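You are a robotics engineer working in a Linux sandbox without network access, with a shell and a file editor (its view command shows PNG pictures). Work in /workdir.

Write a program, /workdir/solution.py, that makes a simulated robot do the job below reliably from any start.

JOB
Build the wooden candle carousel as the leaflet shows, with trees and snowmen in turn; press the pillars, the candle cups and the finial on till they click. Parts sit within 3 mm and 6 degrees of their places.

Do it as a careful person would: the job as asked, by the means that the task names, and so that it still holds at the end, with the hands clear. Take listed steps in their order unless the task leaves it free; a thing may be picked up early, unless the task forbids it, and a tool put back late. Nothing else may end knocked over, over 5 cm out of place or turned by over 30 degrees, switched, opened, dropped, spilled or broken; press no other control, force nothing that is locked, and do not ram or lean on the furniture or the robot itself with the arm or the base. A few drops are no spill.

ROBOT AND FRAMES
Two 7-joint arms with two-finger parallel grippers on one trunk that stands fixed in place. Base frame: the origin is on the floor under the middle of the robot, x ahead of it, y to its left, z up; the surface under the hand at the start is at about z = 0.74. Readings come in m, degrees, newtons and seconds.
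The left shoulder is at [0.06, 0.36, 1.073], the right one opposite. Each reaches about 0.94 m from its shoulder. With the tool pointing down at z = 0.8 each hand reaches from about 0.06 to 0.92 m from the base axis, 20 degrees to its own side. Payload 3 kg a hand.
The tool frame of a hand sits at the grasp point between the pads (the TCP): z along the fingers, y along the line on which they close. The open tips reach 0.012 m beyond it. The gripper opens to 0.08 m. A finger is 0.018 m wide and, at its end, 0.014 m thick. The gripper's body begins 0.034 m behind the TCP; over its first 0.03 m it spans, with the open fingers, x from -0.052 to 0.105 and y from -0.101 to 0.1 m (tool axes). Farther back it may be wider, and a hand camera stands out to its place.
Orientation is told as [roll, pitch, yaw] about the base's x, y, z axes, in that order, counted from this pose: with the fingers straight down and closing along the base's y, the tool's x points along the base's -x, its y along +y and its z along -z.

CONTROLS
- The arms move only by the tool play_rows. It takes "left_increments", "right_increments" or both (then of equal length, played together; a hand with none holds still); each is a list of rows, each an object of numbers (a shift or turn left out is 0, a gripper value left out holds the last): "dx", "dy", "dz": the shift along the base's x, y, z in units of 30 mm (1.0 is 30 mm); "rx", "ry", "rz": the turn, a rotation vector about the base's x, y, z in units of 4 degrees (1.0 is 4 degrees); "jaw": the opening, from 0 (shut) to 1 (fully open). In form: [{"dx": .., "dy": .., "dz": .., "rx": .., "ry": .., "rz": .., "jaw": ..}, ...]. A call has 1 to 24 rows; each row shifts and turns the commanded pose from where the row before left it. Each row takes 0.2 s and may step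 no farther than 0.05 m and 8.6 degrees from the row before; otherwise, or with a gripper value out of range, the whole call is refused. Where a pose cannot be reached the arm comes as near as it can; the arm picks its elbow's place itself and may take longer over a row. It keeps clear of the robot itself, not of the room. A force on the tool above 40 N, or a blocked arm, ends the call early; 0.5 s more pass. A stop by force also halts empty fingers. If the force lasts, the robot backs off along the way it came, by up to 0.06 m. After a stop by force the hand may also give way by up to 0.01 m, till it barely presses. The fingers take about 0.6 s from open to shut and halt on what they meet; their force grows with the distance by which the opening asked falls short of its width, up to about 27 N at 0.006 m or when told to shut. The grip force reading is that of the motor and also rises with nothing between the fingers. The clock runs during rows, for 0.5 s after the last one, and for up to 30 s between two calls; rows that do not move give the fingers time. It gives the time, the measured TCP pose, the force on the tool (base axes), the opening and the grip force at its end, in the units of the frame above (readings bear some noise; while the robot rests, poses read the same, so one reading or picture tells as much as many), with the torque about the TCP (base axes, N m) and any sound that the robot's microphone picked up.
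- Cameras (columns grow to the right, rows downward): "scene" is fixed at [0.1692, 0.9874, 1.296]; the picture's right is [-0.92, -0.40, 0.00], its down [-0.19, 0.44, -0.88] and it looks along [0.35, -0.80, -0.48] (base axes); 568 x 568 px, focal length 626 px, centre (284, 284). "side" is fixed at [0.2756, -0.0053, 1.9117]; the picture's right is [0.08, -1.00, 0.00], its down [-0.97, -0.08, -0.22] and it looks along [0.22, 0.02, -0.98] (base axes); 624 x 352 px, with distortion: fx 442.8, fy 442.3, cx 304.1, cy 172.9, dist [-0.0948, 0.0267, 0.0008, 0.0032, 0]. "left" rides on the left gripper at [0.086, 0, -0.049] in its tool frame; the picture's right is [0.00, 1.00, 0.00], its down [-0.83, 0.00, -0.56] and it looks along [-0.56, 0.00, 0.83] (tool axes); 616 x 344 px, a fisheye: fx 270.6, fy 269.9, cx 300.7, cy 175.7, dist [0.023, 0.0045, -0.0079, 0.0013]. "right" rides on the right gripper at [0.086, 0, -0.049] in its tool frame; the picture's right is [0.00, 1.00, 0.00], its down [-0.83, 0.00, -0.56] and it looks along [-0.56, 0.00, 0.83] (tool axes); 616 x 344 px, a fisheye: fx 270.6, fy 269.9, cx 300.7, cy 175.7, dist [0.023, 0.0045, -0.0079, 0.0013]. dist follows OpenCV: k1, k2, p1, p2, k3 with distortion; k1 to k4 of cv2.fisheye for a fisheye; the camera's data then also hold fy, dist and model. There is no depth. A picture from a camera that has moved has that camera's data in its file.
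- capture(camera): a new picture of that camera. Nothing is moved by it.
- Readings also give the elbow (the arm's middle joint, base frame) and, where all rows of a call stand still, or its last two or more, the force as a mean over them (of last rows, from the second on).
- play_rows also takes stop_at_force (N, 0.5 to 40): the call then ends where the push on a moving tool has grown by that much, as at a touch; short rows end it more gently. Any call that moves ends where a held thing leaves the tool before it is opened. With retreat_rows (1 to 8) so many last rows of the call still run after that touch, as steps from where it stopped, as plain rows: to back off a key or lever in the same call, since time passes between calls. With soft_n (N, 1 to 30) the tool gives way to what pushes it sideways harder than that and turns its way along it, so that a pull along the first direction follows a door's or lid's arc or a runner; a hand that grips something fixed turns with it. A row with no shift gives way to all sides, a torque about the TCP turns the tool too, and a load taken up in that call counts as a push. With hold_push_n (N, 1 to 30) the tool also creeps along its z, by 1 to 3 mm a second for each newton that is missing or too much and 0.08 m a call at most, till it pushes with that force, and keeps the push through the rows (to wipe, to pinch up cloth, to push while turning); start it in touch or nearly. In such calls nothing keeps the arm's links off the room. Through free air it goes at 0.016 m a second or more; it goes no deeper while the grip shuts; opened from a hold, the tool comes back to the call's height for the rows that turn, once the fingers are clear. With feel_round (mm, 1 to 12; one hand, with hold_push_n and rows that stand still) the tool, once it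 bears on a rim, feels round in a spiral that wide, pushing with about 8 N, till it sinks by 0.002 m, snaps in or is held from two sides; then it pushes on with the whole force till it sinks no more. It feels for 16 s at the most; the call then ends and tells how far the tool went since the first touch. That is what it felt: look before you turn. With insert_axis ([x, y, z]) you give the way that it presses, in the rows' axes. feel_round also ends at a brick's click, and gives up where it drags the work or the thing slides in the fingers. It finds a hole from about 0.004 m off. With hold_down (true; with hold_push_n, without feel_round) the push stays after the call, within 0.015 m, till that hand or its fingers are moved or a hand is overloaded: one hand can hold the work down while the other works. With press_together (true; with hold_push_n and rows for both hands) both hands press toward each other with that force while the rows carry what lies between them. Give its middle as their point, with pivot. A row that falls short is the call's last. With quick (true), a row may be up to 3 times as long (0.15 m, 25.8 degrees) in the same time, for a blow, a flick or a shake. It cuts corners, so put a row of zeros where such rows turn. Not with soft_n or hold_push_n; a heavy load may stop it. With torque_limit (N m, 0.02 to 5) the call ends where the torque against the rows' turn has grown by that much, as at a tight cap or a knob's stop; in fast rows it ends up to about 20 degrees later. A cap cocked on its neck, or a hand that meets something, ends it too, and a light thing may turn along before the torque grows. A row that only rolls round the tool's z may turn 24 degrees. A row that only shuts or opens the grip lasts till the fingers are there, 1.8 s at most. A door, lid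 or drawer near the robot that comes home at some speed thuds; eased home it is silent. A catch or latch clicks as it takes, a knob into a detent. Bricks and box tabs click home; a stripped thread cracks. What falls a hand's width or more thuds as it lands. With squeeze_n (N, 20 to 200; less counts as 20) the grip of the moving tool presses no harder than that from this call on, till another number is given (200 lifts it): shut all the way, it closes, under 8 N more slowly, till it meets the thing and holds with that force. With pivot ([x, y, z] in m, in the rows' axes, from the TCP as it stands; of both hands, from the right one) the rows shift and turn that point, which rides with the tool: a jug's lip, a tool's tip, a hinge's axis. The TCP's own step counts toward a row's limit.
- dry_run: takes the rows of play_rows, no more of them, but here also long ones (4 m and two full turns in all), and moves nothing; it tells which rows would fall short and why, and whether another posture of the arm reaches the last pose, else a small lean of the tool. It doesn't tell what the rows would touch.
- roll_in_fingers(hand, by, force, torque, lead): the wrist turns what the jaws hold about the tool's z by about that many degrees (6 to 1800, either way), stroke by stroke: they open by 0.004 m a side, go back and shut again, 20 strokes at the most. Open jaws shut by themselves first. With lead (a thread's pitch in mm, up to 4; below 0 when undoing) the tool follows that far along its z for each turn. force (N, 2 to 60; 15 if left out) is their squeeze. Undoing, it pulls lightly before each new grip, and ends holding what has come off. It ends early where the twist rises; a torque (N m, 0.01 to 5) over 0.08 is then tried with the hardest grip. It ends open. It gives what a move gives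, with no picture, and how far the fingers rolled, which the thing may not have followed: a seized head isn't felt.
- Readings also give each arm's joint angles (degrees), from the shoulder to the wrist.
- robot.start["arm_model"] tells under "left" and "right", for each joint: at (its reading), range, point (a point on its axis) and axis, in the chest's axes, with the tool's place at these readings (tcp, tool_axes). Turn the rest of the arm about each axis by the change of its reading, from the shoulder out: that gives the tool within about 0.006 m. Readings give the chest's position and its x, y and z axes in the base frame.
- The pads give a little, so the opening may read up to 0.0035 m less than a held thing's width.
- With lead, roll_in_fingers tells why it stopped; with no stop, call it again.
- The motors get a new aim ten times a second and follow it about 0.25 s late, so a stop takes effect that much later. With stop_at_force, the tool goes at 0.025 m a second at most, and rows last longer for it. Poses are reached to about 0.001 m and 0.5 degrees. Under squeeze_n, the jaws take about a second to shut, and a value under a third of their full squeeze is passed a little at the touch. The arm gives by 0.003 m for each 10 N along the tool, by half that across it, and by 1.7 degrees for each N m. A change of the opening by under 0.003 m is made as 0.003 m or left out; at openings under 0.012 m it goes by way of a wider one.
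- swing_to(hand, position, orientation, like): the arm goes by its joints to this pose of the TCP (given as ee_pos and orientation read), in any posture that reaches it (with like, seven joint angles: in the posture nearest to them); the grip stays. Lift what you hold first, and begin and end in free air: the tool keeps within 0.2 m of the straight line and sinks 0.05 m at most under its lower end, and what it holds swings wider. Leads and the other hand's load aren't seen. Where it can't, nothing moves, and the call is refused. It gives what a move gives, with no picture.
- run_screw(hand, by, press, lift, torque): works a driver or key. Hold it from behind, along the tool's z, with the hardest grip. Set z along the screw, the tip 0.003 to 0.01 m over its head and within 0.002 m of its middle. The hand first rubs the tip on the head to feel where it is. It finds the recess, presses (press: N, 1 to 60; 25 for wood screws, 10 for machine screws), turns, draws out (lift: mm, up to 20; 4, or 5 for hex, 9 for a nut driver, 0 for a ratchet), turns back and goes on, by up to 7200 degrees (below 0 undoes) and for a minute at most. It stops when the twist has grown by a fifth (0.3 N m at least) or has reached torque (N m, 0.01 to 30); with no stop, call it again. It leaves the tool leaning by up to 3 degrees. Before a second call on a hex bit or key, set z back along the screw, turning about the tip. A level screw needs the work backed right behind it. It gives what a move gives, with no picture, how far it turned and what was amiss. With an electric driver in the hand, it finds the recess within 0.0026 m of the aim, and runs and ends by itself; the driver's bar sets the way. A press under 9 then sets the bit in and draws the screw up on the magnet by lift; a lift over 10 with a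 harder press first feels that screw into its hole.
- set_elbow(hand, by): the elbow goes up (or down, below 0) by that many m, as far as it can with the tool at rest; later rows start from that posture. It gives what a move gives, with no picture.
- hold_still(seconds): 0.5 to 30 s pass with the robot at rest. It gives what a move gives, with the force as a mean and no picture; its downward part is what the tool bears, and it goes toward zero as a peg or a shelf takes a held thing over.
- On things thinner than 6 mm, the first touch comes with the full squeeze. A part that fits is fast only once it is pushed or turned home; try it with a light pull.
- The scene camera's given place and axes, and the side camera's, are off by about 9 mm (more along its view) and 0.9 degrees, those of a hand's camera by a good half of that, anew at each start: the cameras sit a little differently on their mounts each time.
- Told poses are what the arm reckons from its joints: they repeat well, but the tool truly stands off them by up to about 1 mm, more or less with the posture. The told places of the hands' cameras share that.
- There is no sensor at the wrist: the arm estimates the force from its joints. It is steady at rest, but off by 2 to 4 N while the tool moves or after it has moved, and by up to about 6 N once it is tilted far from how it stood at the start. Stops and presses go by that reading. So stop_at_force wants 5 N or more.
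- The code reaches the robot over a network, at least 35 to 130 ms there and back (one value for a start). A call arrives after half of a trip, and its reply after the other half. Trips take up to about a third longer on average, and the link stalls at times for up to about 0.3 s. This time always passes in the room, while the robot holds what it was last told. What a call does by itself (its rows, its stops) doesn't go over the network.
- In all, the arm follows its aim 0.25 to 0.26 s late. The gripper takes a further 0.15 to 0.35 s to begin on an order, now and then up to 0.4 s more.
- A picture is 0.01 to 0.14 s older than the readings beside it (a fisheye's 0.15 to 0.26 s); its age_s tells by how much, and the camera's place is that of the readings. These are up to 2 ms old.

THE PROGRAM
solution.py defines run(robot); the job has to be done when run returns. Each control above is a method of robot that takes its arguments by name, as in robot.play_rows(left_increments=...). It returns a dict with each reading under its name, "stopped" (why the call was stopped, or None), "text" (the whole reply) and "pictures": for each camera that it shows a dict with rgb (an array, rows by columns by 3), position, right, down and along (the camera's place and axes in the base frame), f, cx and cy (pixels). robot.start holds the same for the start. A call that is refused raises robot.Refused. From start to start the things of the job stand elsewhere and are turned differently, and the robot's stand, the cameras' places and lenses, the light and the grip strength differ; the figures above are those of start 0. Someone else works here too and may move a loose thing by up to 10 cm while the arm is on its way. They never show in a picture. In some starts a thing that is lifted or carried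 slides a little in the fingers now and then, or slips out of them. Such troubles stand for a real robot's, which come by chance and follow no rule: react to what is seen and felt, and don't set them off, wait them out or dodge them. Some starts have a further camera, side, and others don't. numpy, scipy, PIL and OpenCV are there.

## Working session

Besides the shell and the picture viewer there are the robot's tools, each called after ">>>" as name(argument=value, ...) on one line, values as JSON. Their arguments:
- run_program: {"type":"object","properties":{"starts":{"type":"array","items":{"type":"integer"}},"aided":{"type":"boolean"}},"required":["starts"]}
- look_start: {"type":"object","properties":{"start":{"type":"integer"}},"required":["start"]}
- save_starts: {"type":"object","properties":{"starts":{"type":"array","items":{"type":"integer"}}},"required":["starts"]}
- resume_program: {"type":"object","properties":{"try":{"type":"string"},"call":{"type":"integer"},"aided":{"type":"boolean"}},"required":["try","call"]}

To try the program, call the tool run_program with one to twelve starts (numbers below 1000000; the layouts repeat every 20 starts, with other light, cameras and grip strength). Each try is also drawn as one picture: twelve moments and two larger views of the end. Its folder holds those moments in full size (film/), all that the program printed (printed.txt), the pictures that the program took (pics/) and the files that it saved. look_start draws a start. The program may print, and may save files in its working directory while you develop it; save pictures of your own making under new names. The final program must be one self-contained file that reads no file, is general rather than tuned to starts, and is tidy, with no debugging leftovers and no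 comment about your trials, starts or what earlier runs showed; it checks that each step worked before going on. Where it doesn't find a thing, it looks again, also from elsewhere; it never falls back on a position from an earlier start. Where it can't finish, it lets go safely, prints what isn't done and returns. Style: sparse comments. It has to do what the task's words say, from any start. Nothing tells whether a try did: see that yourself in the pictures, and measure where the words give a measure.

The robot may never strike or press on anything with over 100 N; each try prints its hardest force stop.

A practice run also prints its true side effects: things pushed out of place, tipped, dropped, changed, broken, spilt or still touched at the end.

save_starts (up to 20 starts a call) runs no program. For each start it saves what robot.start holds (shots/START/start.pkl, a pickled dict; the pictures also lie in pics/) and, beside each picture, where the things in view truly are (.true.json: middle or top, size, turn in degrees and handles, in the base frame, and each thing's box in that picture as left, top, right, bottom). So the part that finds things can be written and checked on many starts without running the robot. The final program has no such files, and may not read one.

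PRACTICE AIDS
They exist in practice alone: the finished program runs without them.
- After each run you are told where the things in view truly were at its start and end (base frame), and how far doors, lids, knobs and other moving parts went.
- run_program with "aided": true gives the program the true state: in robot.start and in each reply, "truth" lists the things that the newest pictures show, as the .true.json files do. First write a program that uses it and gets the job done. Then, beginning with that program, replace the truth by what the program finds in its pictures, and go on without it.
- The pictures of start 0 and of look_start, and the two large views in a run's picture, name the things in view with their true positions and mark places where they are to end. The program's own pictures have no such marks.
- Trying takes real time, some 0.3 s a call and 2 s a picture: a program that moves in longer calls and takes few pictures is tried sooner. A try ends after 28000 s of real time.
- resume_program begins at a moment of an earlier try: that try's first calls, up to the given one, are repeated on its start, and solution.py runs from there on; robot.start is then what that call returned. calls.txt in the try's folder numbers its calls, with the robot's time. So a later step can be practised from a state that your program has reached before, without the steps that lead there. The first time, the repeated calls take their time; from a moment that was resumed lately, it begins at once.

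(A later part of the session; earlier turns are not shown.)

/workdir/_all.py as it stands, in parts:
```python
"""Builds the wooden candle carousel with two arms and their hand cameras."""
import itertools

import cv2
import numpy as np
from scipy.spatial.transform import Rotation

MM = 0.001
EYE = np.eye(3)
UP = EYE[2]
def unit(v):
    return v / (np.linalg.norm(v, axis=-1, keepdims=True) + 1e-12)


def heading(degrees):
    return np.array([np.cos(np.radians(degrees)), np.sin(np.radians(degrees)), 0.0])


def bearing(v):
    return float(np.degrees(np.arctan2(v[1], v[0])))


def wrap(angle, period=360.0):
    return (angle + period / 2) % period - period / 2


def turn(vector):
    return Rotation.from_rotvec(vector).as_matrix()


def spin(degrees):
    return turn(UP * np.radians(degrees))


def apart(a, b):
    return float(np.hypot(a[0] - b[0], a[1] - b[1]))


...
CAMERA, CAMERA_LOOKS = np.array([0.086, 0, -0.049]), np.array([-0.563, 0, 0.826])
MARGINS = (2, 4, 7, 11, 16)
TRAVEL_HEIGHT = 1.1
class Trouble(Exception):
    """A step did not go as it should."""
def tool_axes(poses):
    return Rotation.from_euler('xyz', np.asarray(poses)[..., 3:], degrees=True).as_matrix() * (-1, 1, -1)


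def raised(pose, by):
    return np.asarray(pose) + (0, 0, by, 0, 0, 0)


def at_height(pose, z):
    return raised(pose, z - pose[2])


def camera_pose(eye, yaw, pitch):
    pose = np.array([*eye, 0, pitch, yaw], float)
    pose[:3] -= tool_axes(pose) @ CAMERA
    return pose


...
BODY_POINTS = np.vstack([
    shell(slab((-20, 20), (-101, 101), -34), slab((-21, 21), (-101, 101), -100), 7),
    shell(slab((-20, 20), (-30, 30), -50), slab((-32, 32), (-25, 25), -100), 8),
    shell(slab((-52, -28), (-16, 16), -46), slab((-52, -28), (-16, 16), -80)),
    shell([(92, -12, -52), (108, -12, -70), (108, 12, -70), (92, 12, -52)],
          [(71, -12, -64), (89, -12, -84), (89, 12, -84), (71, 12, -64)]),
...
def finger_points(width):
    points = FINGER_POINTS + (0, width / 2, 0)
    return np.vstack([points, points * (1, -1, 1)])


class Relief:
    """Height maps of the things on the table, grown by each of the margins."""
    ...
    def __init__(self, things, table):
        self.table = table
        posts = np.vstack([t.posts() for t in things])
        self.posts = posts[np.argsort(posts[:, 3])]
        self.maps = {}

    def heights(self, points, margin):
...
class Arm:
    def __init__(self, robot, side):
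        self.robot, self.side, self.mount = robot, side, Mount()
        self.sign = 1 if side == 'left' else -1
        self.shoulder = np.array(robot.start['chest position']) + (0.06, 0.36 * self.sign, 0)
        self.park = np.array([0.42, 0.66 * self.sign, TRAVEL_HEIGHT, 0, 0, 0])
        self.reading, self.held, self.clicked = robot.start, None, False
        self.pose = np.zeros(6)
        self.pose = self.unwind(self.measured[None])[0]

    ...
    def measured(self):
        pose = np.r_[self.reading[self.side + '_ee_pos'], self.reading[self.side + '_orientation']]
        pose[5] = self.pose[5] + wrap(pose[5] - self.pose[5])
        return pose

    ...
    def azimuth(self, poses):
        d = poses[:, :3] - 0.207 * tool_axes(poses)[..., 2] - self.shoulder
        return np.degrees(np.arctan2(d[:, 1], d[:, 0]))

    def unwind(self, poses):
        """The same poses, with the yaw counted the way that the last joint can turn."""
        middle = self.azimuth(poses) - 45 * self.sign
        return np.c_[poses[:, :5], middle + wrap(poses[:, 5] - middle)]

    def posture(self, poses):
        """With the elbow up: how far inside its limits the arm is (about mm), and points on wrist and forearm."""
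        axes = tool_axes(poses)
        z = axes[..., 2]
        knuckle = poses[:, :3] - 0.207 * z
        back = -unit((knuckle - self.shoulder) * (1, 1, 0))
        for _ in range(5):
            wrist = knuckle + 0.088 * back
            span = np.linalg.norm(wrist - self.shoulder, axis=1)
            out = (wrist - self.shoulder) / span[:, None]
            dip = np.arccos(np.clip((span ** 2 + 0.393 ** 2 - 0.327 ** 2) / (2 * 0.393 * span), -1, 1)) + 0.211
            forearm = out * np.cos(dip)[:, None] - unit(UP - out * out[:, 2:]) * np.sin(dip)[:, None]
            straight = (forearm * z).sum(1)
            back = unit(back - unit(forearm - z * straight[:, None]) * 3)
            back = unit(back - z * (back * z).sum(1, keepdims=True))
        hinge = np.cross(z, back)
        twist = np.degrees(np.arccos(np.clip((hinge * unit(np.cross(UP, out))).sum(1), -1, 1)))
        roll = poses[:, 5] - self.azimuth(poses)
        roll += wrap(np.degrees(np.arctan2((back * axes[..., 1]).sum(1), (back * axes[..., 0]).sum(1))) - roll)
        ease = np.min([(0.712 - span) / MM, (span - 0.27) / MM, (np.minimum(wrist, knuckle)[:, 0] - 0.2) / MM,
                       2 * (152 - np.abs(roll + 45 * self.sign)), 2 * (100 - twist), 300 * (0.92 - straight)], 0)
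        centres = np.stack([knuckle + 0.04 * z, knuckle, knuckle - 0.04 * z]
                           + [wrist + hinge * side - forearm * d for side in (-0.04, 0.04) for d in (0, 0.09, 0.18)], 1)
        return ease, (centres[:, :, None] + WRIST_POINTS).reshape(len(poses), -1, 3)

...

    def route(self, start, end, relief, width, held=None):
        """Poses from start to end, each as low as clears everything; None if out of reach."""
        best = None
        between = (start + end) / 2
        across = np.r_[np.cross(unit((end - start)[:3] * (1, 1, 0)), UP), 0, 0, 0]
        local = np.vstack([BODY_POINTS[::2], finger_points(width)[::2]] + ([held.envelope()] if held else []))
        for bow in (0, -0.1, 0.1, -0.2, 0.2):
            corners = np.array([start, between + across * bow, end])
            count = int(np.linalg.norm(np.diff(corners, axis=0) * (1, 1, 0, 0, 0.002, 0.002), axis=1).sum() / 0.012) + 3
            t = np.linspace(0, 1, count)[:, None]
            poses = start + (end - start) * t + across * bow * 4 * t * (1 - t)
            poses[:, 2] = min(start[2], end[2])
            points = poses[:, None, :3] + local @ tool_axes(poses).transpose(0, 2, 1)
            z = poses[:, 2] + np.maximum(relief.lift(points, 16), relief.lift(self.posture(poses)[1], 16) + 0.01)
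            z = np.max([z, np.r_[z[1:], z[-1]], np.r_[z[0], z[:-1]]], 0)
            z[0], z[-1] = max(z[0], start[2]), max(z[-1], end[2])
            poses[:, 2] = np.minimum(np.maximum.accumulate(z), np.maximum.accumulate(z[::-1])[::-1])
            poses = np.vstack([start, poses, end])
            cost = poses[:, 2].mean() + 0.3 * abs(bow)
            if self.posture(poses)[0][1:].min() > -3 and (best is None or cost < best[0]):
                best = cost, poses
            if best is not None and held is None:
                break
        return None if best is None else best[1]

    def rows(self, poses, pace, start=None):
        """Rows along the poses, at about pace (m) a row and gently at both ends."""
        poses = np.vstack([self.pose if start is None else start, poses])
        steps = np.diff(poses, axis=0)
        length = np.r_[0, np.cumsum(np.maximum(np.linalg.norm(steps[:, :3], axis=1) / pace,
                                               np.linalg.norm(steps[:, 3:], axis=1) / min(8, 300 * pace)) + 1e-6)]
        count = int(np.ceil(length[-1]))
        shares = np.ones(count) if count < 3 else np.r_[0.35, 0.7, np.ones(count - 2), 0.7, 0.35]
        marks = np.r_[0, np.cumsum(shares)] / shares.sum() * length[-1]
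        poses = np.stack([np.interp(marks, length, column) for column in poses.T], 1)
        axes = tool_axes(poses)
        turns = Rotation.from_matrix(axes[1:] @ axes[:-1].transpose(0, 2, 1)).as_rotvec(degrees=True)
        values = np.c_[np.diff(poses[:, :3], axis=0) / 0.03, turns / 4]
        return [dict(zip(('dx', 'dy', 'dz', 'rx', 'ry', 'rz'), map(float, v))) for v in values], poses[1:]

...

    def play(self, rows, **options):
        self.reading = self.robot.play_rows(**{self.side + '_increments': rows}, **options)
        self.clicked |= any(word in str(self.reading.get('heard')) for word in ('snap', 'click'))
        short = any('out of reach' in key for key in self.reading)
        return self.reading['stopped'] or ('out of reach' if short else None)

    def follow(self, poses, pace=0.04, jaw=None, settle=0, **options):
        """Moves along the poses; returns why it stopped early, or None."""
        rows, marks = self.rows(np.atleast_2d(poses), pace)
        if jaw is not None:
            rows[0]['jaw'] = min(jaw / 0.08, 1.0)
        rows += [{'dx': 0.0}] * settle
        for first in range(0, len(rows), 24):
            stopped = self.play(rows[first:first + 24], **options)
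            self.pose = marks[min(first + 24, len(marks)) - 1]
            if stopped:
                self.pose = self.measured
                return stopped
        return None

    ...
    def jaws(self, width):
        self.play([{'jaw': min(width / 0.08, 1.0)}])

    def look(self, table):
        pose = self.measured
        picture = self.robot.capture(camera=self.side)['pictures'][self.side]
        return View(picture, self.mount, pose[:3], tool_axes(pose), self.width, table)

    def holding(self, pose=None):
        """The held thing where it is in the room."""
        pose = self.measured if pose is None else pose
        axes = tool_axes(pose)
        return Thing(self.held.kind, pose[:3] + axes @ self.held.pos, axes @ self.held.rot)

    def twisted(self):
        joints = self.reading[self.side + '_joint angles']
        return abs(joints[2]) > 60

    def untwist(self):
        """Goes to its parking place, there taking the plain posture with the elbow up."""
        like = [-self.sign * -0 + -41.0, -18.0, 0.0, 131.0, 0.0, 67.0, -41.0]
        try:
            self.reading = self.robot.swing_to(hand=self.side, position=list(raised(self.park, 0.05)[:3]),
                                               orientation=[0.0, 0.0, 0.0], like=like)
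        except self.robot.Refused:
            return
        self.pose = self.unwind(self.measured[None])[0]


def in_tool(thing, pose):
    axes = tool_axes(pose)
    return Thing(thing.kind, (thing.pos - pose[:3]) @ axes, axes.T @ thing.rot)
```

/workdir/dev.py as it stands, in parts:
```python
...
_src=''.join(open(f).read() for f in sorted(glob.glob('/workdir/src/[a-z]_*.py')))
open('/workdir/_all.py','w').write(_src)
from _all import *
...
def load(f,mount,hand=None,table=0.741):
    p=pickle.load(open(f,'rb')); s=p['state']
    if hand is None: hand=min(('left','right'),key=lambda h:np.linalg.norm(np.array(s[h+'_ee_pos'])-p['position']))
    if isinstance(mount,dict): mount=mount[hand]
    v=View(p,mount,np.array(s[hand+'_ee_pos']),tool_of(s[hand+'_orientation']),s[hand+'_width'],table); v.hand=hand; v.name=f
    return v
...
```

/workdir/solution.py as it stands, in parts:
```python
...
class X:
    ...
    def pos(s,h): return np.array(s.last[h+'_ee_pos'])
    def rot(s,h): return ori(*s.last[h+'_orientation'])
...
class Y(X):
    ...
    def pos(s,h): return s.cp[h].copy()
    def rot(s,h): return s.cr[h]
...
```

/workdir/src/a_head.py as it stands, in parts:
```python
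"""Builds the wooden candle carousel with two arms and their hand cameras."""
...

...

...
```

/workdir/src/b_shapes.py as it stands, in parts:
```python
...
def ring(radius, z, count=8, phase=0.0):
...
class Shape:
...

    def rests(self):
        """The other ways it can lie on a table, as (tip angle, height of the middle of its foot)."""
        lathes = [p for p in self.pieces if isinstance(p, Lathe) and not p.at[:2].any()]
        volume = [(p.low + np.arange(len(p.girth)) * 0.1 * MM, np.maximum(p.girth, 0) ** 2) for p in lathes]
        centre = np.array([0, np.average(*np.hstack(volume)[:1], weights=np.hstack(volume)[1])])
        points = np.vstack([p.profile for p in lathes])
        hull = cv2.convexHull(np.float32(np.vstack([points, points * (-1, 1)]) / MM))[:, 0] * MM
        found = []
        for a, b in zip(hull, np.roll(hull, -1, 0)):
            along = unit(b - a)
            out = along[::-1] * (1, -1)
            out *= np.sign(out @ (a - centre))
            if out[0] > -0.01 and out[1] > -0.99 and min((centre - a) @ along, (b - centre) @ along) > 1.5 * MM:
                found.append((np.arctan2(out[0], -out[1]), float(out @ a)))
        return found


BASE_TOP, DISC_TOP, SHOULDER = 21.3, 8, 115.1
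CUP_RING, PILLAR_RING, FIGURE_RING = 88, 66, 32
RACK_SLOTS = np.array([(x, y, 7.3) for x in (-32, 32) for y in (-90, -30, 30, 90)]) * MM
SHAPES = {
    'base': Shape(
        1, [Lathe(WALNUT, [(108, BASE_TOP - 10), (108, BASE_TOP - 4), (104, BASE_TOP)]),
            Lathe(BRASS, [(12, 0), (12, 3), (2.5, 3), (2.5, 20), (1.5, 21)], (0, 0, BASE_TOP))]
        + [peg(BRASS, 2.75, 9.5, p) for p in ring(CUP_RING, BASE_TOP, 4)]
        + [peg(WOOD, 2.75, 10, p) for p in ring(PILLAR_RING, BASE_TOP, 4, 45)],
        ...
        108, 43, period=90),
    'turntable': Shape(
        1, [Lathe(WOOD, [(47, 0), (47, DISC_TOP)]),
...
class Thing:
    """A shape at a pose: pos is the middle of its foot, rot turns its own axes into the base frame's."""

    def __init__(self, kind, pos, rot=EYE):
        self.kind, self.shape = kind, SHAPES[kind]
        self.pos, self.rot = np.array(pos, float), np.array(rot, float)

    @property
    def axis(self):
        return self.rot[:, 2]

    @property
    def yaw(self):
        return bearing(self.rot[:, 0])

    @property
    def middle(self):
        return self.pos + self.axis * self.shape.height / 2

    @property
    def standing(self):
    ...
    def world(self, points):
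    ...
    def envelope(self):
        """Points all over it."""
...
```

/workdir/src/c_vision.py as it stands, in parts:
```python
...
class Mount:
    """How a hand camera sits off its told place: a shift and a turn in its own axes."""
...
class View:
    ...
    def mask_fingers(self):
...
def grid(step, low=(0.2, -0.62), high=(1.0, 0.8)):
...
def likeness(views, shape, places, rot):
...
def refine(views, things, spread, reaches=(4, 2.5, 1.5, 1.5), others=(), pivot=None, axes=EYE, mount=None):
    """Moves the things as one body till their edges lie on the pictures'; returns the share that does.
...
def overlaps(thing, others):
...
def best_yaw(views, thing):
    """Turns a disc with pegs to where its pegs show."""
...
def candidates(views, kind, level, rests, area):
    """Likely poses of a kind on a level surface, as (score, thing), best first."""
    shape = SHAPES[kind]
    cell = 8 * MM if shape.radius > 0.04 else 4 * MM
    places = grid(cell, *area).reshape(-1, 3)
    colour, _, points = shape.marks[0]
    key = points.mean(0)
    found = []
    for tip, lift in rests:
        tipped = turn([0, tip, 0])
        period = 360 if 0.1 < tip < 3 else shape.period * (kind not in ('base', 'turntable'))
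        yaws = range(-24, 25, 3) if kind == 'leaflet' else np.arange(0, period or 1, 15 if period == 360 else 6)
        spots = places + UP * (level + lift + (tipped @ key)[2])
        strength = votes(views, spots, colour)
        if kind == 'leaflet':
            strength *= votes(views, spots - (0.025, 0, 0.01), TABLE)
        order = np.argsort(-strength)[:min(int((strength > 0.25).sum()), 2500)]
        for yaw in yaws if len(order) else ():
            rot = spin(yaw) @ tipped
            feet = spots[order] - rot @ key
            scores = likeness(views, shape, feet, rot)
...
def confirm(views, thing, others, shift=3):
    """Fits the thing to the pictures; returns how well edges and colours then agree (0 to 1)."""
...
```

```bash
cd /workdir && python3 - <<'EOF'
import re
p='src/b_shapes.py'; s=open(p).read()
a=s.index("    def rests(self):"); b=s.index("BASE_TOP, DISC_TOP, SHOULDER")
s=s[:a].rstrip()+"\n\n\n"+s[b:]
s=s.replace("""        self.pos, self.rot = np.array(pos, float), np.array(rot, float)
""","""        self.pos, self.rot = np.array(pos, float), np.array(rot, float)
        self.seated = self.fast = False
""")
s=s.replace("""    @property
    def standing(self):""","""    @property
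    def tip(self):
        return float(np.degrees(np.arccos(np.clip(self.axis[2], -1, 1))))

    @property
    def standing(self):""")
open(p,'w').write(s)

p='src/a_head.py'; s=open(p).read()
s=s.replace("import itertools\n","import itertools\nfrom collections import namedtuple\n").replace("from scipy.spatial.transform","from scipy.optimize import linear_sum_assignment\nfrom scipy.spatial.transform")
open(p,'w').write(s)

p='src/c_vision.py'; s=open(p).read()
s=s.replace("""        tipped = turn([0, tip, 0])
        period = 360 if 0.1 < tip < 3 else""","""        tipped = turn([0, np.radians(tip), 0])
        period = 360 if 0 < tip < 180 else""").replace("(level + lift + (tipped","(level + lift * MM + (tipped")
open(p,'w').write(s)

p='src/d_arm.py'; s=open(p).read()
s=s.replace("posts = np.vstack([t.posts() for t in things])","posts = np.vstack([np.zeros((0, 4))] + [t.posts() for t in things])")
s=s.replace("300 * (0.92 - straight)","300 * (0.97 - straight)")
s=s.replace("like = [-self.sign * -0 + -41.0, -18.0, 0.0, 131.0, 0.0, 67.0, -41.0]","like = [-40.0, -18.0, 0.0, 131.0, 0.0, 67.0, -40.0]")
a=s.index("    def route(self"); b=s.index("    def rows(self")
s=s[:a]+'''    def route(self, start, end, relief, width, held=None):
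        """Poses from start to end that clear everything, and low with a load; None if out of reach."""
        best = None
        across = np.r_[np.cross(unit((end - start)[:3] * (1, 1, 0)), UP), 0, 0, 0]
        local = np.vstack([BODY_POINTS[::2], finger_points(width)[::2]] + ([held.envelope()] if held else []))
        far = apart(start, end) > 0.03
        for bow in (0, -0.1, 0.1, -0.2, 0.2) if far else (0,):
            count = int((np.linalg.norm((end - start) * (1, 1, 0, 0, 0.002, 0.002)) + 2 * abs(bow)) / 0.012) + 3
            t = np.linspace(0, 1, count)[:, None]
            poses = start + (end - start) * t + across * bow * 4 * t * (1 - t)
            poses[:, 2] = max(min(start[2], end[2]), relief.table + 0.24 * (far and not held))
            points = poses[:, None, :3] + local @ tool_axes(poses).transpose(0, 2, 1)
            lift = np.maximum(relief.lift(points, 16) + 0.008, relief.lift(self.posture(poses)[1], 16) + 0.01)
            z = poses[:, 2] + np.maximum(lift, 0)
            z = np.max([z, np.r_[z[1:], z[-1]], np.r_[z[0], z[:-1]]], 0)
            z[0], z[-1] = max(z[0], start[2]), max(z[-1], end[2])
            poses[:, 2] = np.minimum(np.maximum.accumulate(z), np.maximum.accumulate(z[::-1])[::-1])
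            ease = self.posture(poses)[0]
            cost = poses[:, 2].mean() + 0.3 * abs(bow)
            if ease.min() > min(ease[0], 0) - 3 and (best is None or cost < best[0]):
                best = cost, np.vstack([poses, end])
            if best is not None and held is None:
                break
        return None if best is None else best[1]

'''+s[b:]
a=s.index("    def rows(self"); b=s.index("    def play(self")
s=s[:a]+'''    def spaced(self, poses, pace):
        """Poses a row apart along the way, at about pace (m) a row and closer at both ends."""
        poses = np.vstack([self.pose, poses])
        steps = np.diff(poses, axis=0)
        length = np.r_[0, np.cumsum(np.maximum(np.linalg.norm(steps[:, :3], axis=1) / pace,
                                               np.linalg.norm(steps[:, 3:], axis=1) / min(8, 300 * pace)) + 1e-6)]
        count = int(np.ceil(length[-1]))
        shares = np.ones(count) if count < 3 else np.r_[0.35, 0.7, np.ones(count - 2), 0.7, 0.35]
        marks = np.cumsum(shares) / shares.sum() * length[-1]
        return np.stack([np.interp(marks, length, column) for column in poses.T], 1)

    def rows(self, poses):
        poses = np.vstack([self.pose, poses])
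        axes = tool_axes(poses)
        turns = Rotation.from_matrix(axes[1:] @ axes[:-1].transpose(0, 2, 1)).as_rotvec(degrees=True)
        values = np.c_[np.diff(poses[:, :3], axis=0) / 0.03, turns / 4]
        return [dict(zip(('dx', 'dy', 'dz', 'rx', 'ry', 'rz'), map(float, v))) for v in values]

    def can_follow(self, *legs):
        poses = np.vstack([leg[np.unique(np.linspace(0, len(leg) - 1, 24 // len(legs)).astype(int))] for leg in legs])
        try:
            reply = self.robot.dry_run(**{self.side + '_increments': self.rows(poses)})
        except self.robot.Refused as refusal:
            note('dry refused', refusal)
            return False
        note('dry', self.side, reply['text'][:400] if 'fall short' in reply['text'] else 'ok')
        return 'fall short' not in reply['text']

'''+s[b:]
s=s.replace("""        rows, marks = self.rows(np.atleast_2d(poses), pace)
""","""        marks = self.spaced(poses, pace)
        rows = self.rows(marks)
""")
s=s.replace("""        short = any(""","""        note('play', self, len(rows), options)
        short = any(""")
s=s.replace("""        return View(picture, self.mount, pose[:3], tool_axes(pose), self.width, table)""","""        note('picture', self, picture, pose)
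        return View(picture, self.mount, pose[:3], tool_axes(pose), self.width, table)""")
s=s.replace("""        self.reading, self.held, self.clicked = robot.start, None, False
""","""        self.reading, self.held, self.clicked = robot.start, None, False
""")
open(p,'w').write(s.rstrip()+"\n\n\n")
EOF
cat > src/e_plan.py <<'EOF'
# ---------------------------------------------------------------- planning

# heights: where to grip it along its axis; floor: how low the fingertips may reach on it; opening: to pass over it;
# pitch: the handiest; depth: how far it goes on to its seat; rests: how it can lie, as (tip, height of its foot).
Part = namedtuple('Part', 'heights floor opening pitch depth clicks rests')
PARTS = {
    'turntable': Part((168, 70), 0, 24, 0, 18, False, [(104, 47.6)]),
    'tree': Part((33,), 0, 38, -33, 10, False, [(95, 13.6)]),
    'snowman': Part((36,), 0, 37, -33, 10, False, [(94, 12.9)]),
    'pillar': Part((108,), 0, 34, -8, 10, True, [(90, 10)]),
    'cup': Part((0,), 15.6, 36, -8, 9.5, True, [(71, 10.4), (113, 20.5), (180, 27.7)]),
    'candle': Part((48,), 0, 28, -8, 12.7, False, [(90, 6.9)]),
    'frame': Part((0,), 1.2, 28, -16, 79, False, []),
    'fan': Part((0,), 21.8, 38, 0, 43.5, False, []),
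    'finial': Part((22.8,), 0, 36, 55, 9.3, True, [(85, 8.8)]),
}
PITCHES = (-36, -33, -30, -24, -16, -8, 0, 8, 16, 24, 32, 40)
YAWS = np.arange(0, 360, 12)
FRAME_GRIP = 46 * MM
HOVER = 0.04

Move = namedtuple('Move', 'cost arm part pick goal place')


def grid_of_poses(pitches, yaws):
    return np.array([(0, 0, 0, 0, pitch, yaw) for pitch in pitches for yaw in yaws], float)


def pick_poses(part, table, poses=None, heights=None):
    """Hand poses that grip the part; poses gives their pitches and yaws."""
    spec = PARTS[part.kind]
    if poses is None:
        yaws = YAWS if abs(part.axis[2]) > 0.97 else bearing(part.axis) + np.array([0, 180])
        poses = grid_of_poses(PITCHES, part.yaw + np.arange(0, 360, 90) if part.kind == 'frame' else yaws)
    x, z = tool_axes(poses)[..., 0], tool_axes(poses)[..., 2]
    reach = 12 * np.abs(z @ part.axis) + 9 * np.abs(x @ part.axis)
    level = max(part.envelope()[:, 2].min(), table)
    found = []
    for height in heights or spec.heights:
        height = np.maximum(height, spec.floor + reach)
        if part.kind == 'cup':
            height = np.where(z @ part.axis > 0, 11.4 - reach, height)
        tcp = part.pos + np.outer(height * MM, part.axis)
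        if part.kind == 'frame':
            tcp += unit(x * (1, 1, 0)) * FRAME_GRIP
        low = level + (1.2 + 12 * np.abs(z[:, 2]) + 9 * np.abs(x[:, 2])) * MM
        found.append(np.c_[tcp + z * (np.maximum(low - tcp[:, 2], 0) / z[:, 2])[:, None], poses[:, 3:]])
    return np.vstack(found)


def place_poses(held, goal, yaws=YAWS):
    """Hand poses that bring the held thing to the goal."""
    upright = np.degrees(np.arctan2(held.axis[0], -held.axis[2]))
    if abs(goal.axis[2]) < 0.97:
        poses = np.array([(0, 0, 0, 0, upright + goal.tip, bearing(goal.axis)),
                          (0, 0, 0, 0, upright - goal.tip, bearing(-goal.axis))])
    else:
        poses = grid_of_poses([upright + 180 * (not goal.standing)], yaws)
    poses[:, 4] = wrap(poses[:, 4])
    if held.kind == 'frame':
        own = (tool_axes(poses) @ held.rot)[:, :, 0]
        poses[:, 5] += wrap(goal.yaw - np.degrees(np.arctan2(own[:, 1], own[:, 0])), 90)
    poses[:, :3] = goal.pos - tool_axes(poses) @ held.pos
    return poses


def resting(kind, spot, level, rest=(0, 0), yaw=0):
    thing = Thing(kind, spot, spin(yaw) @ turn([0, np.radians(rest[0]), 0]))
    thing.pos += spot - thing.middle
    thing.pos[2] = level + rest[1] * MM
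    return thing


class Planner:
    """Finds the hand poses for a move that keep well clear of everything and well within reach."""

    def __init__(self, arms, things, table):
        self.arms, self.table = arms, table
        self.picked, self.reliefs = {}, {}
        self.suppose(things)

    def suppose(self, things):
        self.things, self.relief, self.placed = things, Relief(things, self.table), {}

    def without(self, part):
        if part not in self.reliefs:
            self.reliefs[part] = Relief([t for t in self.things if t is not part], self.table)
        return self.reliefs[part]

    def rate(self, poses, opening, relief):
        """For each arm: what the poses that it can take cost, and those poses."""
        poses = poses[(poses[:, 4] > -60) & (poses[:, 4] < 95)]
        room = relief.room(poses, opening) if len(poses) else np.zeros(0)
        poses, cost = poses[room > 0], np.interp(room[room > 0], MARGINS, (9, 3, 1, 0.3, 0))
        options = {}
        for arm in self.arms if len(poses) else ():
            own = arm.unwind(poses)
            ease = np.minimum(arm.ease(own, relief), arm.posture(raised(own, 0.1))[0] + 15)
            if (ease > 0).any():
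                options[arm] = (cost + np.maximum(60 - ease, 0) ** 2 / 700)[ease > 0], own[ease > 0]
        return options

    def picks(self, part, instead=None):
        """Ways to take the part, by arm and by how it then sits in the hand."""
        if part not in self.picked:
            spec, groups = PARTS[part.kind], {}
            poses = pick_poses(part, self.table)
            body = poses[:, None, :3] + BODY_POINTS[::2] @ tool_axes(poses).transpose(0, 2, 1)
            poses = poses[Relief([part], self.table).lift(body, 2) <= 0]
            for arm, options in self.rate(poses, spec.opening * MM, self.without(instead or part)).items():
                for cost, pose in zip(*options):
                    held = in_tool(part, pose)
                    key = tuple(np.round(np.r_[held.pos / MM, held.axis * 50]))
                    cost += abs(np.degrees(np.arctan2(held.axis[0], -held.axis[2])) - spec.pitch) / 20
                    groups.setdefault((arm, key), (held, []))[1].append(np.r_[cost, pose])
            self.picked[part] = {key: (held, np.array(rows)) for key, (held, rows) in groups.items()}
        return self.picked[part]

    def moves(self, part, goal, instead=None):
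        found = []
        for (arm, key), (held, picks) in self.picks(part, instead).items():
            if (key, goal) not in self.placed:
                poses = place_poses(held, goal, YAWS if part.kind != 'frame' else np.arange(0, 360, 90))
                self.placed[key, goal] = self.rate(poses, PARTS[part.kind].opening * MM, self.relief)
            if arm in self.placed[key, goal]:
                costs, places = self.placed[key, goal][arm]
                total = picks[:, :1] + costs + np.abs(picks[:, 6:] - places[:, 5]) / 200
                i, j = np.unravel_index(total.argmin(), total.shape)
                found.append(Move(total[i, j], arm, part, picks[i, 1:], goal, places[j]))
        return found

    def direct(self, parts, seats):
        """Moves of parts to seats, best first; a pairing that leaves the rest no way comes later."""
        moves = [[self.moves(p, s) if p.kind == s.kind else [] for s in seats] for p in parts]
        costs = np.array([[min([m.cost for m in cell] + [40]) for cell in row] for row in moves])
        pairs = set(zip(*linear_sum_assignment(costs)))
        ranked = [(m.cost + 4 * ((i, j) not in pairs), m) for i, row in enumerate(moves)
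                  for j, cell in enumerate(row) for m in cell]
        return [m for _, m in sorted(ranked, key=lambda r: r[0])]

    def free_spots(self, kind, area, near, count=3):
        spots = np.array([p for p in grid(0.02).reshape(-1, 3) if cv2.pointPolygonTest(area, tuple(p[:2]), False) > 0])
        posts = self.relief.posts
        gap = (np.linalg.norm(spots[:, None, :2] - posts[:, :2], axis=2) - posts[:, 2]).min(1) - SHAPES[kind].radius
        merit = np.minimum(gap, 0.1) - 0.12 * np.linalg.norm(spots[:, :2] - near[:2], axis=1)
        found = []
        for i in np.argsort(-merit):
            if gap[i] > 0.025 and len(found) < count and all(apart(spots[i], f) > 0.09 for f in found):
                found.append(spots[i])
        return found

    def relays(self, part, seats, area):
        """Moves to the table after which the part is easier to bring to a seat, best first."""
        found = []
        rests = [r for r in PARTS[part.kind].rests if r[0] < min(part.tip + 15, 170)]
        for spot in self.free_spots(part.kind, area, seats[0].pos):
            goals = [resting(part.kind, spot, self.table, yaw=yaw) for yaw in ((0, 30, 60) if part.kind == 'frame' else (0,))]
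            goals += [resting(part.kind, spot, self.table, rest, yaw) for rest in rests for yaw in range(0, 360, 45)]
            for goal in goals:
                moves = self.moves(part, goal)
                if moves:
                    onward = [m.cost for s in seats if s.kind == part.kind for m in self.moves(goal, s, part)]
                    onward = min(onward + [30 + goal.tip / 5])
                    found += [m._replace(cost=m.cost + onward) for m in moves]
        return sorted(found, key=lambda m: m.cost)


EOF
cat > src/f_job.py <<'EOF'
# ---------------------------------------------------------------- the job

STEPS = [('turntable',), ('tree', 'snowman'), ('pillar',), ('cup',), ('candle',), ('frame',), ('fan',), ('finial',)]
SEARCH_ORDER = ('base', 'leaflet', 'rack', 'turntable', 'fan', 'frame', 'pillar', 'cup', 'candle', 'tree', 'snowman', 'finial')
TURNING = ('turntable', 'tree', 'snowman', 'fan', 'finial')
WHOLE_TABLE = ((0.2, -0.62), (1.0, 0.8))
# Camera x, y, yaw and pitch for the views over the table.
OUTLOOKS = {
    'left': [(0.35, 0.55, 0, 15), (0.62, 0.58, -80, 5), (0.58, 0.38, 0, 25), (0.58, 0.15, 70, 15), (0.36, 0.2, 0, 10)],
    'right': [(0.35, -0.38, 0, 10), (0.62, -0.42, 80, 5), (0.58, -0.2, 0, 25), (0.6, -0.02, -70, 15), (0.36, -0.08, 0, 10)],
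}
# Sideways tries (mm, ahead and across the hand) for a part that doesn't go on.
FEELS = [(0, 0), (1.2, 0), (-1.2, 0), (0, 1.1), (0, -1.1), (2.4, 0), (-2.4, 0), (1.4, 1.3), (-1.4, -1.3), (1.4, -1.3),
         (-1.4, 1.3)]
PRESS = 30


def seats_on(things, kind):
    """Where parts of that kind belong on what is built so far, taken or not."""
    built = [t for t in things if t.seated]
    parent = {'candle': 'cup', 'tree': 'turntable', 'snowman': 'turntable', 'fan': 'turntable', 'finial': 'fan'}
    points = {'turntable': [(0, 0, BASE_TOP + 3)], 'pillar': ring(PILLAR_RING, BASE_TOP, 4, 45),
              'cup': ring(CUP_RING, BASE_TOP, 4), 'candle': [(0, 0, 15)], 'frame': [(0, 0, BASE_TOP + SHOULDER)],
              'fan': [(0, 0, 147)], 'finial': [(0, 0, 34.2)]}.get(kind, ring(FIGURE_RING, DISC_TOP, 4))
    seats = [Thing(kind, p, t.rot @ spin(45)) for t in built if t.kind == parent.get(kind, 'base')
             for p in t.world(np.array(points) * MM)]
    if kind in ('tree', 'snowman'):
        figures = [t for t in built if t.kind in ('tree', 'snowman')]
        seats = [s for s in seats if all((0.02 < apart(s.pos, f.pos) < 0.055) == (f.kind != kind) for f in figures)]
    return seats


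def turned(things, degrees):
    """The things with the turntable and its load turned."""
    axis = next(t for t in things if t.kind == 'turntable').pos
    copies = [t.copy() if t.seated and t.kind in TURNING else t for t in things]
    for copy, thing in zip(copies, things):
        if copy is not thing:
            copy.move(0, spin(degrees), axis)
            copy.seated, copy.fast = True, thing.fast
    return copies


class Job:
    def __init__(self, robot):
        self.arms = [Arm(robot, 'left'), Arm(robot, 'right')]
        self.table = 0.741
        self.things, self.refuted = [], []
        self.area = None

    # What is where

    def one(self, kind):
        return next(t for t in self.things if t.kind == kind)

    def loose(self, kinds):
        return [t for t in self.things if t.kind in kinds and not t.seated]

    def free_seats(self, kinds, things=None):
        things = things or self.things
        return [s for kind in kinds for s in seats_on(things, kind)
                if not any(t.seated and t.kind == kind and apart(t.pos, s.pos) < 0.01 for t in things)]

    def undone(self, kinds):
        done = [t for t in self.things if t.kind in kinds and t.seated and (t.fast or not PARTS[t.kind].clicks)]
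        return sum(SHAPES[kind].count for kind in kinds) - len(done)

    # Getting about

    def travel(self, arm, pose, jaw=None, pace=0.04):
        for other in self.arms:
            if other is not arm and apart(other.pose, other.park) > 0.02:
                self.park(other)
        self.go(arm, pose, jaw, pace)

    def go(self, arm, pose, jaw=None, pace=0.04):
        route = arm.route(arm.pose, pose, Relief(self.things, self.table), max(arm.width, jaw or 0), arm.held)
        if route is None:
            raise Trouble(f'the {arm.side} arm finds no way')
        arm.move(route, pace, jaw=jaw, settle=2)

    def park(self, arm):
        self.go(arm, arm.park)
        if arm.twisted():
            arm.untwist()

    def look(self, arm):
        return arm.look(self.table)

    def close_views(self, arm, target, count, distance):
        """Views of the target from several sides."""
        relief, views = Relief(self.things, self.table), []
        middle = arm.azimuth(np.r_[target, 0, 0, 0][None])[0] - 45 * arm.sign
        for k, yaw in enumerate(middle + np.linspace(-115, 115, count)):
            poses = grid_of_poses((-10, 25, 10, 34) if k % 2 else (25, 10, -10, 34), [yaw])
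            axes = tool_axes(poses)
            poses[:, :3] = target - axes @ (CAMERA + CAMERA_LOOKS * distance)
            points = poses[:, None, :3] + np.vstack([BODY_POINTS, finger_points(0.06)]) @ axes.transpose(0, 2, 1)
            poses[:, 2] += np.maximum(relief.lift(points, 16) + 0.025, 0)
            for pose in poses[arm.ease(poses, relief) > 25][:1]:
                self.travel(arm, pose, 0.06)
                views.append(self.look(arm))
        return views

    # Finding things

    def survey(self, attempt=0):
        """Looks over the whole table, from other places at each attempt, and finds everything afresh."""
        views = {}
        shift = heading(140 * attempt) * 0.04 * bool(attempt)
        for arm in sorted(self.arms, key=lambda a: -apart(a.pose, a.park)):
            views[arm] = []
            for x, y, yaw, pitch in OUTLOOKS[arm.side]:
                self.travel(arm, camera_pose(shift * (x > 0.4, 1, 0) + (x, y, 1.15), yaw, pitch), 0.08)
                views[arm].append(self.look(arm))
            if not arm.mount.known:
                self.place_camera(arm, views[arm])
        self.locate(sum(views.values(), []))

    def place_camera(self, arm, views):
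        places = grid(0.008).reshape(-1, 3) + UP * self.table
        base = Thing('base', places[likeness(views, SHAPES['base'], places, EYE).argmax()])
        refine(views, [base], (10, 10, 2, 0, 0, 0), (12, 8, 5, 3, 2), mount=arm.mount)
        arm.mount.known = True
        for view in views:
            view.mask_fingers()
        best_yaw(views, base)
        share = refine(views, [base], (3, 3, 2, 0, 0, 2), (3, 2, 1.5), mount=arm.mount)
        note('place_camera', arm.side, share, base, arm.mount.error / MM)
        if share < 0.5:
            arm.mount = Mount()
            raise Trouble('the base is not in sight')

    def calibrate(self):
        """Fits each hand camera's true place to close views of the base."""
        base, levels = self.one('base'), []
        for arm in self.arms[::-1]:
            views = self.close_views(arm, base.pos + UP * 0.02, 5, 0.2)
            before = arm.mount.error.copy()
            share = refine(views, [base], (3, 3, 2, 0, 0, 2), (7, 5, 3, 2, 1.5, 1.5),
                           [t for t in self.things if t is not base], mount=arm.mount)
            note('calibrate', arm.side, len(views), share, base, arm.mount.error / MM)
            if share < 0.6:
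                arm.mount.error = before
                raise Trouble('the base is not where it was')
            levels.append(base.pos[2])
        self.table = float(np.mean(levels))
        self.area = cv2.convexHull(np.float32([t.middle[:2] for t in self.things if t.kind != 'leaflet']))

    def guesses(self, views, kind, found):
        """Lists of poses to try for a kind, the likeliest first."""
        spec = PARTS.get(kind)
        known = [t.copy() for t in self.things if t.kind == kind and not (t.seated and spec)]
        yield known
        if kind in ('pillar', 'candle'):
            for slot in [p for t in found if t.kind == 'rack' for p in t.world(RACK_SLOTS)]:
                places = slot + grid(2 * MM, (-0.012, -0.012), (0.013, 0.013)).reshape(-1, 3)
                known.append(Thing(kind, places[likeness(views, SHAPES[kind], places, EYE).argmax()]))
            yield known[-len(RACK_SLOTS):]
        rests = spec.rests if spec else []
        for rest in (rests, [(0, 0)]) if kind == 'finial' else ([(0, 0)], rests):
            yield [t for _, t in candidates(views, kind, self.table, rest, WHOLE_TABLE)]
        for under, level in (('base', BASE_TOP), ('turntable', DISC_TOP), ('rack', 7), ('frame', 7)) if spec else ():
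            for t in found:
                if t.kind == under:
                    area = t.pos[:2] - t.shape.radius, t.pos[:2] + t.shape.radius
                    yield [t for _, t in candidates(views, kind, t.pos[2] + level * MM, [(0, 0)] + rests, area)]

    def find(self, views, kind, found, built):
        pool, chosen, count = [], [], SHAPES[kind].count
        others = found + [t for t in built if t.kind != kind and t not in found]
        for seat in [t for t in built if t.kind == kind] + (seats_on(found, kind) if kind in PARTS else []):
            fitted = seat.copy()
            score = confirm(views, fitted, others, 2)
            if seat.seated or score > 0.5 and apart(fitted.pos, seat.pos) < 2.5 * MM:
                pool.append((score + 0.3 * seat.seated, seat))
                seat.seated = True
        for guesses in self.guesses(views, kind, found):
            for thing in guesses:
                if not overlaps(thing, [t for t in others if t.kind != 'rack' or kind not in ('pillar', 'candle')]):
                    score = confirm(views, thing, others, 5)
                    doubts = sum(t.kind == kind and apart(t.middle, thing.middle) < 0.008 and t.axis @ thing.axis > 0.9
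                                 for t in self.refuted)
                    pool.append((score - 0.15 * doubts, thing))
            chosen = []
            for score, thing in sorted(pool, key=lambda p: -p[0] - p[1].seated * 0.1):
                if len(chosen) < count and not any(apart(thing.middle, t.middle) < 1.4 * t.shape.radius for _, t in chosen):
                    chosen.append((score, thing))
            if len(chosen) == count and chosen[-1][0] > (0.8 if kind == 'finial' else 0.55):
                break
        note('found', kind, [x for c in chosen for x in c])
        return [thing for score, thing in chosen if score > 0.25]

    def locate(self, views):
        found = self.find(views, 'base', [], [])
        if not found:
            raise Trouble('the base is not in sight')
        base = found[0]
        base.seated = True
        built = [t for t in self.things if t.seated and t.kind != 'base']
        if built:
            old = self.one('base')
            base.rot = spin(old.yaw + wrap(base.yaw - old.yaw, 90))
            for thing in built:
                thing.move(base.pos - old.pos, base.rot @ old.rot.T, old.pos)
            self.find_turn(views, built, range(0, 360, 8))
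        for kind in SEARCH_ORDER[1:]:
            found += self.find(views, kind, found, built)
        self.things = found
        missing = [kind for kind in SEARCH_ORDER if sum(t.kind == kind for t in found) < SHAPES[kind].count]
        if missing:
            raise Trouble('not found: ' + ', '.join(missing))

    def find_turn(self, views, things, angles, others=()):
        """Finds how far the turntable has turned."""
        rotor = [t for t in things if t.seated and t.kind in TURNING]
        if not rotor:
            return
        figures = [t for t in rotor if t.kind in ('tree', 'snowman')]
        axis = rotor[0].pos.copy()
        if figures:
            scores = [sum(likeness(views, f.shape, axis + (f.pos - axis) @ spin(a).T[None], EYE)[0] for f in figures)
                      - abs(wrap(a)) / 2000 for a in angles]
            angle = angles[int(np.argmax(scores))]
        else:
            bare = rotor[0].copy()
            best_yaw(views, bare)
            angle = wrap(bare.yaw - rotor[0].yaw, 90)
        for thing in rotor:
            thing.move(0, spin(angle), axis)
        others = [t for t in things if t not in rotor] + list(others)
        share = refine(views, [t for t in rotor if t.kind != 'fan'], (0.6, 0.6, 0.3, 0, 0, 4), (5, 3, 2, 1.5), others)
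        note('turn', angle, share, rotor[0])

    def track(self, views, held=()):
        """Fits the carousel to close views."""
        built = [t for t in self.things if t.seated]
        others = [t for t in self.things if not t.seated] + list(held)
        share = refine(views, built, (2, 2, 0.5, 0, 0, 1), (6, 4, 2.5, 1.5, 1.5), others)
        note('track', share, built[0])
        if share < 0.35:
            raise Trouble('the carousel is not where it was')

    def see_held(self, arm, view):
        """Checks how the part sits in the fingers, and follows it if it has slid."""
        part, across = arm.holding(), view.tool[:, 1]
        axes = np.c_[np.cross(across, part.axis), across, part.axis]
        twist = bool(part.shape.period)

        def fit(spread, reaches, ahead=0, up=0, lean=0):
            thing = part.copy()
            thing.move(axes @ (ahead, 0, up) * MM, turn(across * np.radians(lean)), view.tcp)
            return refine([view], [thing], spread, reaches, (), view.tcp, axes), thing

        share, thing = fit((0.25, 0.25, 0.2, 0.4, 0.5, twist), (2, 1.5, 1.5))
        best, slid = max((fit((1.5, 0.4, 2, 1, 4, twist), (6, 4, 2.5, 1.5, 1.5), 0, up, lean)
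                          for up in (0, -5) for lean in (0, -9, 9)), key=lambda f: f[0])
        note('held', part.kind, share, part, thing, best, slid)
        if best > share + 0.15:
            share, thing = best, slid
        if share < 0.3:
            raise Trouble(f'the {part.kind} is not in the fingers as it should be')
        arm.held = in_tool(thing, arm.measured)

    # Handling parts

    def take(self, move):
        arm, part, spec = move.arm, move.part, PARTS[move.part.kind]
        self.travel(arm, raised(move.pick, 0.06), spec.opening * MM)
        before, others = part.copy(), [t for t in self.things if t is not part]
        score = confirm([self.look(arm)], part, others)
        note('at pick', score, before, part)
        if score < 0.3 or apart(before.middle, part.middle) > 7 * MM:
            self.refuted.append(before)
            raise Trouble(f'the {part.kind} is not where it was')
        pick = move.pick.copy()
        if part.kind == 'frame':
            pick[5] += wrap(part.yaw - before.yaw)
        elif abs(part.axis[2]) < 0.97:
            pick[5] += wrap(bearing(part.axis) - bearing(before.axis))
        pick = min(pick_poses(part, self.table, pick[None]), key=lambda p: np.linalg.norm(p - pick))
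        arm.move([at_height(pick, arm.pose[2]), raised(pick, 0.012)], 0.012)
        pick[:2] += (arm.pose - arm.measured)[:2]
        arm.move(pick, 0.003, stop_at_force=8)
        arm.jaws(0)
        if arm.width < 0.002:
            raise Trouble(f'the {part.kind} was missed')
        arm.held = in_tool(part, arm.measured)
        arm.held.pos[1] -= (arm.held.pos - arm.held.axis * (arm.held.pos @ arm.held.axis))[1]
        self.things.remove(part)
        arm.move(raised(arm.pose, 0.02), 0.007, settle=1)
        self.see_held(arm, self.look(arm))

    def let_go(self, arm):
        part = arm.holding()
        arm.held = None
        self.things.append(part)
        arm.jaws(PARTS[part.kind].opening * MM)
        arm.move(raised(arm.pose, 0.06), 0.015, settle=1)
        return part

    def set_down(self, arm, goal, place):
        poses = place_poses(arm.held, goal, [place[5]])
        poses[:, 5] = place[5] + wrap(poses[:, 5] - place[5])
        place = poses[np.abs(poses[:, 5] - place[5]).argmin()]
        self.travel(arm, raised(place, 0.02), pace=0.03)
        arm.follow(raised(place, -0.001), 0.002, stop_at_force=6)
        self.let_go(arm)

    def aim(self, arm, seat, yaw, height):
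        """The pose that holds the part at that height over its seat."""
        seat.pos = min(seats_on(self.things, seat.kind), key=lambda s: apart(s.pos, seat.pos)).pos
        if seat.kind == 'frame':
            seat.rot = self.one('base').rot @ spin(45)
        return raised(place_poses(arm.held, seat, [yaw])[0], height)

    def fit(self, arm, seat, yaw):
        """Puts the held part on its seat."""
        spec, views = PARTS[seat.kind], []
        depth = spec.depth * MM
        self.travel(arm, self.aim(arm, seat, yaw, depth + HOVER), pace=0.03)
        for height in (depth + 5 * MM, depth + 2 * MM):
            views.append(self.look(arm))
            self.see_held(arm, views[-1])
            self.track(views[-1:], [arm.holding()])
            if seat.kind in ('tree', 'snowman'):
                self.find_turn(views[-1:], self.things, range(-16, 17, 4), [arm.holding()])
            pose = self.aim(arm, seat, yaw, height)
            pose[:2] += (arm.holding(arm.pose).pos - arm.holding().pos)[:2]
            arm.move([at_height(pose, arm.pose[2]), pose], 0.008, settle=2)
            note('aimed', seat, (arm.holding().pos - seat.pos) / MM)
        arm.clicked = False
        for ahead, across in FEELS:
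            pose = self.aim(arm, seat, yaw, -MM)
            pose[:3] += spin(yaw) @ (ahead, across, 0) * MM
            pose[:2] += (arm.holding(arm.pose).pos - arm.holding().pos)[:2] * (not ahead and not across)
            arm.follow([at_height(pose, arm.pose[2]), pose], 1.5 * MM, stop_at_force=10)
            gap = arm.holding().pos[2] - seat.pos[2]
            note('pushed', seat.kind, ahead, across, (arm.holding().pos - seat.pos) / MM)
            if gap < (4 if spec.clicks else 2) * MM:
                break
            arm.move(raised(arm.pose, 2 * MM), 0.002)
        else:
            raise Trouble(f'the {seat.kind} does not go on')
        if spec.clicks:
            self.push_home(arm)
        part = self.let_go(arm)
        self.check_seat(arm, part, seat)

    def push_home(self, arm):
        for force in (18, PRESS):
            if not arm.clicked:
                arm.follow(raised(arm.pose, -(3 + 0.35 * force) * MM), 0.8 * MM, stop_at_force=force)
        if arm.follow(arm.measured) is None:
            note('pressed', arm.clicked)

    def check_seat(self, arm, part, seat):
        view = self.look(arm)
        self.things.remove(part)
        self.track([view], [part])
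        seat.pos = min(seats_on(self.things, seat.kind), key=lambda s: apart(s.pos, seat.pos)).pos
        part.pos, part.rot = seat.pos.copy(), spin(part.yaw)
        fitted = part.copy()
        share = refine([view], [fitted], (0.7, 0.7, 3, 2, 2, 3 * bool(part.shape.period)), (5, 3, 2, 1.5), self.things)
        note('check', part.kind, share, (fitted.pos - seat.pos) / MM, fitted.tip, arm.clicked)
        self.things.append(part)
        if share < 0.3 or np.linalg.norm(fitted.pos - seat.pos) > 4 * MM:
            part.pos, part.rot = fitted.pos, fitted.rot
            raise Trouble(f'the {part.kind} does not sit in its place')
        part.seated, part.fast = True, arm.clicked
        if part.shape.period:
            part.rot = spin(fitted.yaw)

    def reach_for(self, poses, opening, without):
        """The arm and pose, of those given, that suit best."""
        planner = Planner(self.arms, [t for t in self.things if t not in without], self.table)
        options = [(cost + 2 * apart(arm.pose, pose), arm, pose)
                   for arm, rated in planner.rate(poses, opening, planner.relief).items() for cost, pose in zip(*rated)]
        if not options:
            raise Trouble('no arm reaches it')
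        return min(options, key=lambda o: o[0])[1:]

    def press(self, part):
        """Presses a part home with the tips of the shut fingers."""
        poses = grid_of_poses((0,), YAWS)
        poses[:, :3] = part.pos + UP * (part.shape.height + 12 * MM)
        arm, pose = self.reach_for(poses, 0, [part])
        self.travel(arm, raised(pose, 0.04), 0.0)
        before = part.pos.copy()
        self.track([self.look(arm)])
        pose[:3] += part.pos - before
        arm.clicked = False
        arm.move([at_height(pose, arm.pose[2]), raised(pose, 0.008)], 0.008)
        arm.follow(raised(pose, -0.002), 1.5 * MM, stop_at_force=8)
        self.push_home(arm)
        gap = arm.measured[2] - pose[2]
        arm.move(raised(pose, 0.06), 0.015)
        note('press', part, gap / MM, arm.clicked)
        if not arm.clicked and gap > MM:
            raise Trouble(f'the {part.kind} does not click')
        part.fast = True

    def turn_table(self, angle):
        """Turns the turntable by its spindle."""
        table = self.one('turntable')
        poses = grid_of_poses((0,), YAWS)
        poses[:, :3] = table.pos + UP * PARTS['turntable'].heights[0] * MM
        relief = Relief([t for t in self.things if t is not table], self.table)
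        options = []
        for arm in self.arms:
            for pose in arm.unwind(poses):
                sweep = pose + np.outer(np.linspace(0, angle, 7), np.eye(6)[5])
                if relief.room(sweep, 0.03).min() > 4:
                    options.append((min(arm.ease(sweep, relief).min(), 70) - 50 * apart(arm.pose, pose), arm, sweep))
        _, arm, sweep = max(options, key=lambda o: o[0])
        self.travel(arm, raised(sweep[0], 0.05), 0.03)
        before = table.pos.copy()
        self.track([self.look(arm)])
        sweep[:, :3] += table.pos - before
        arm.move([at_height(sweep[0], arm.pose[2]), sweep[0]], 0.012)
        arm.jaws(0)
        arm.move(sweep, 0.02, settle=1)
        arm.jaws(0.03)
        self.things = turned(self.things, angle)
        arm.move(raised(arm.pose, 0.05), 0.015, settle=2)
        view = self.look(arm)
        self.track([view])
        self.find_turn([view], self.things, range(-40, 41, 4))

    # Choosing and doing the next move

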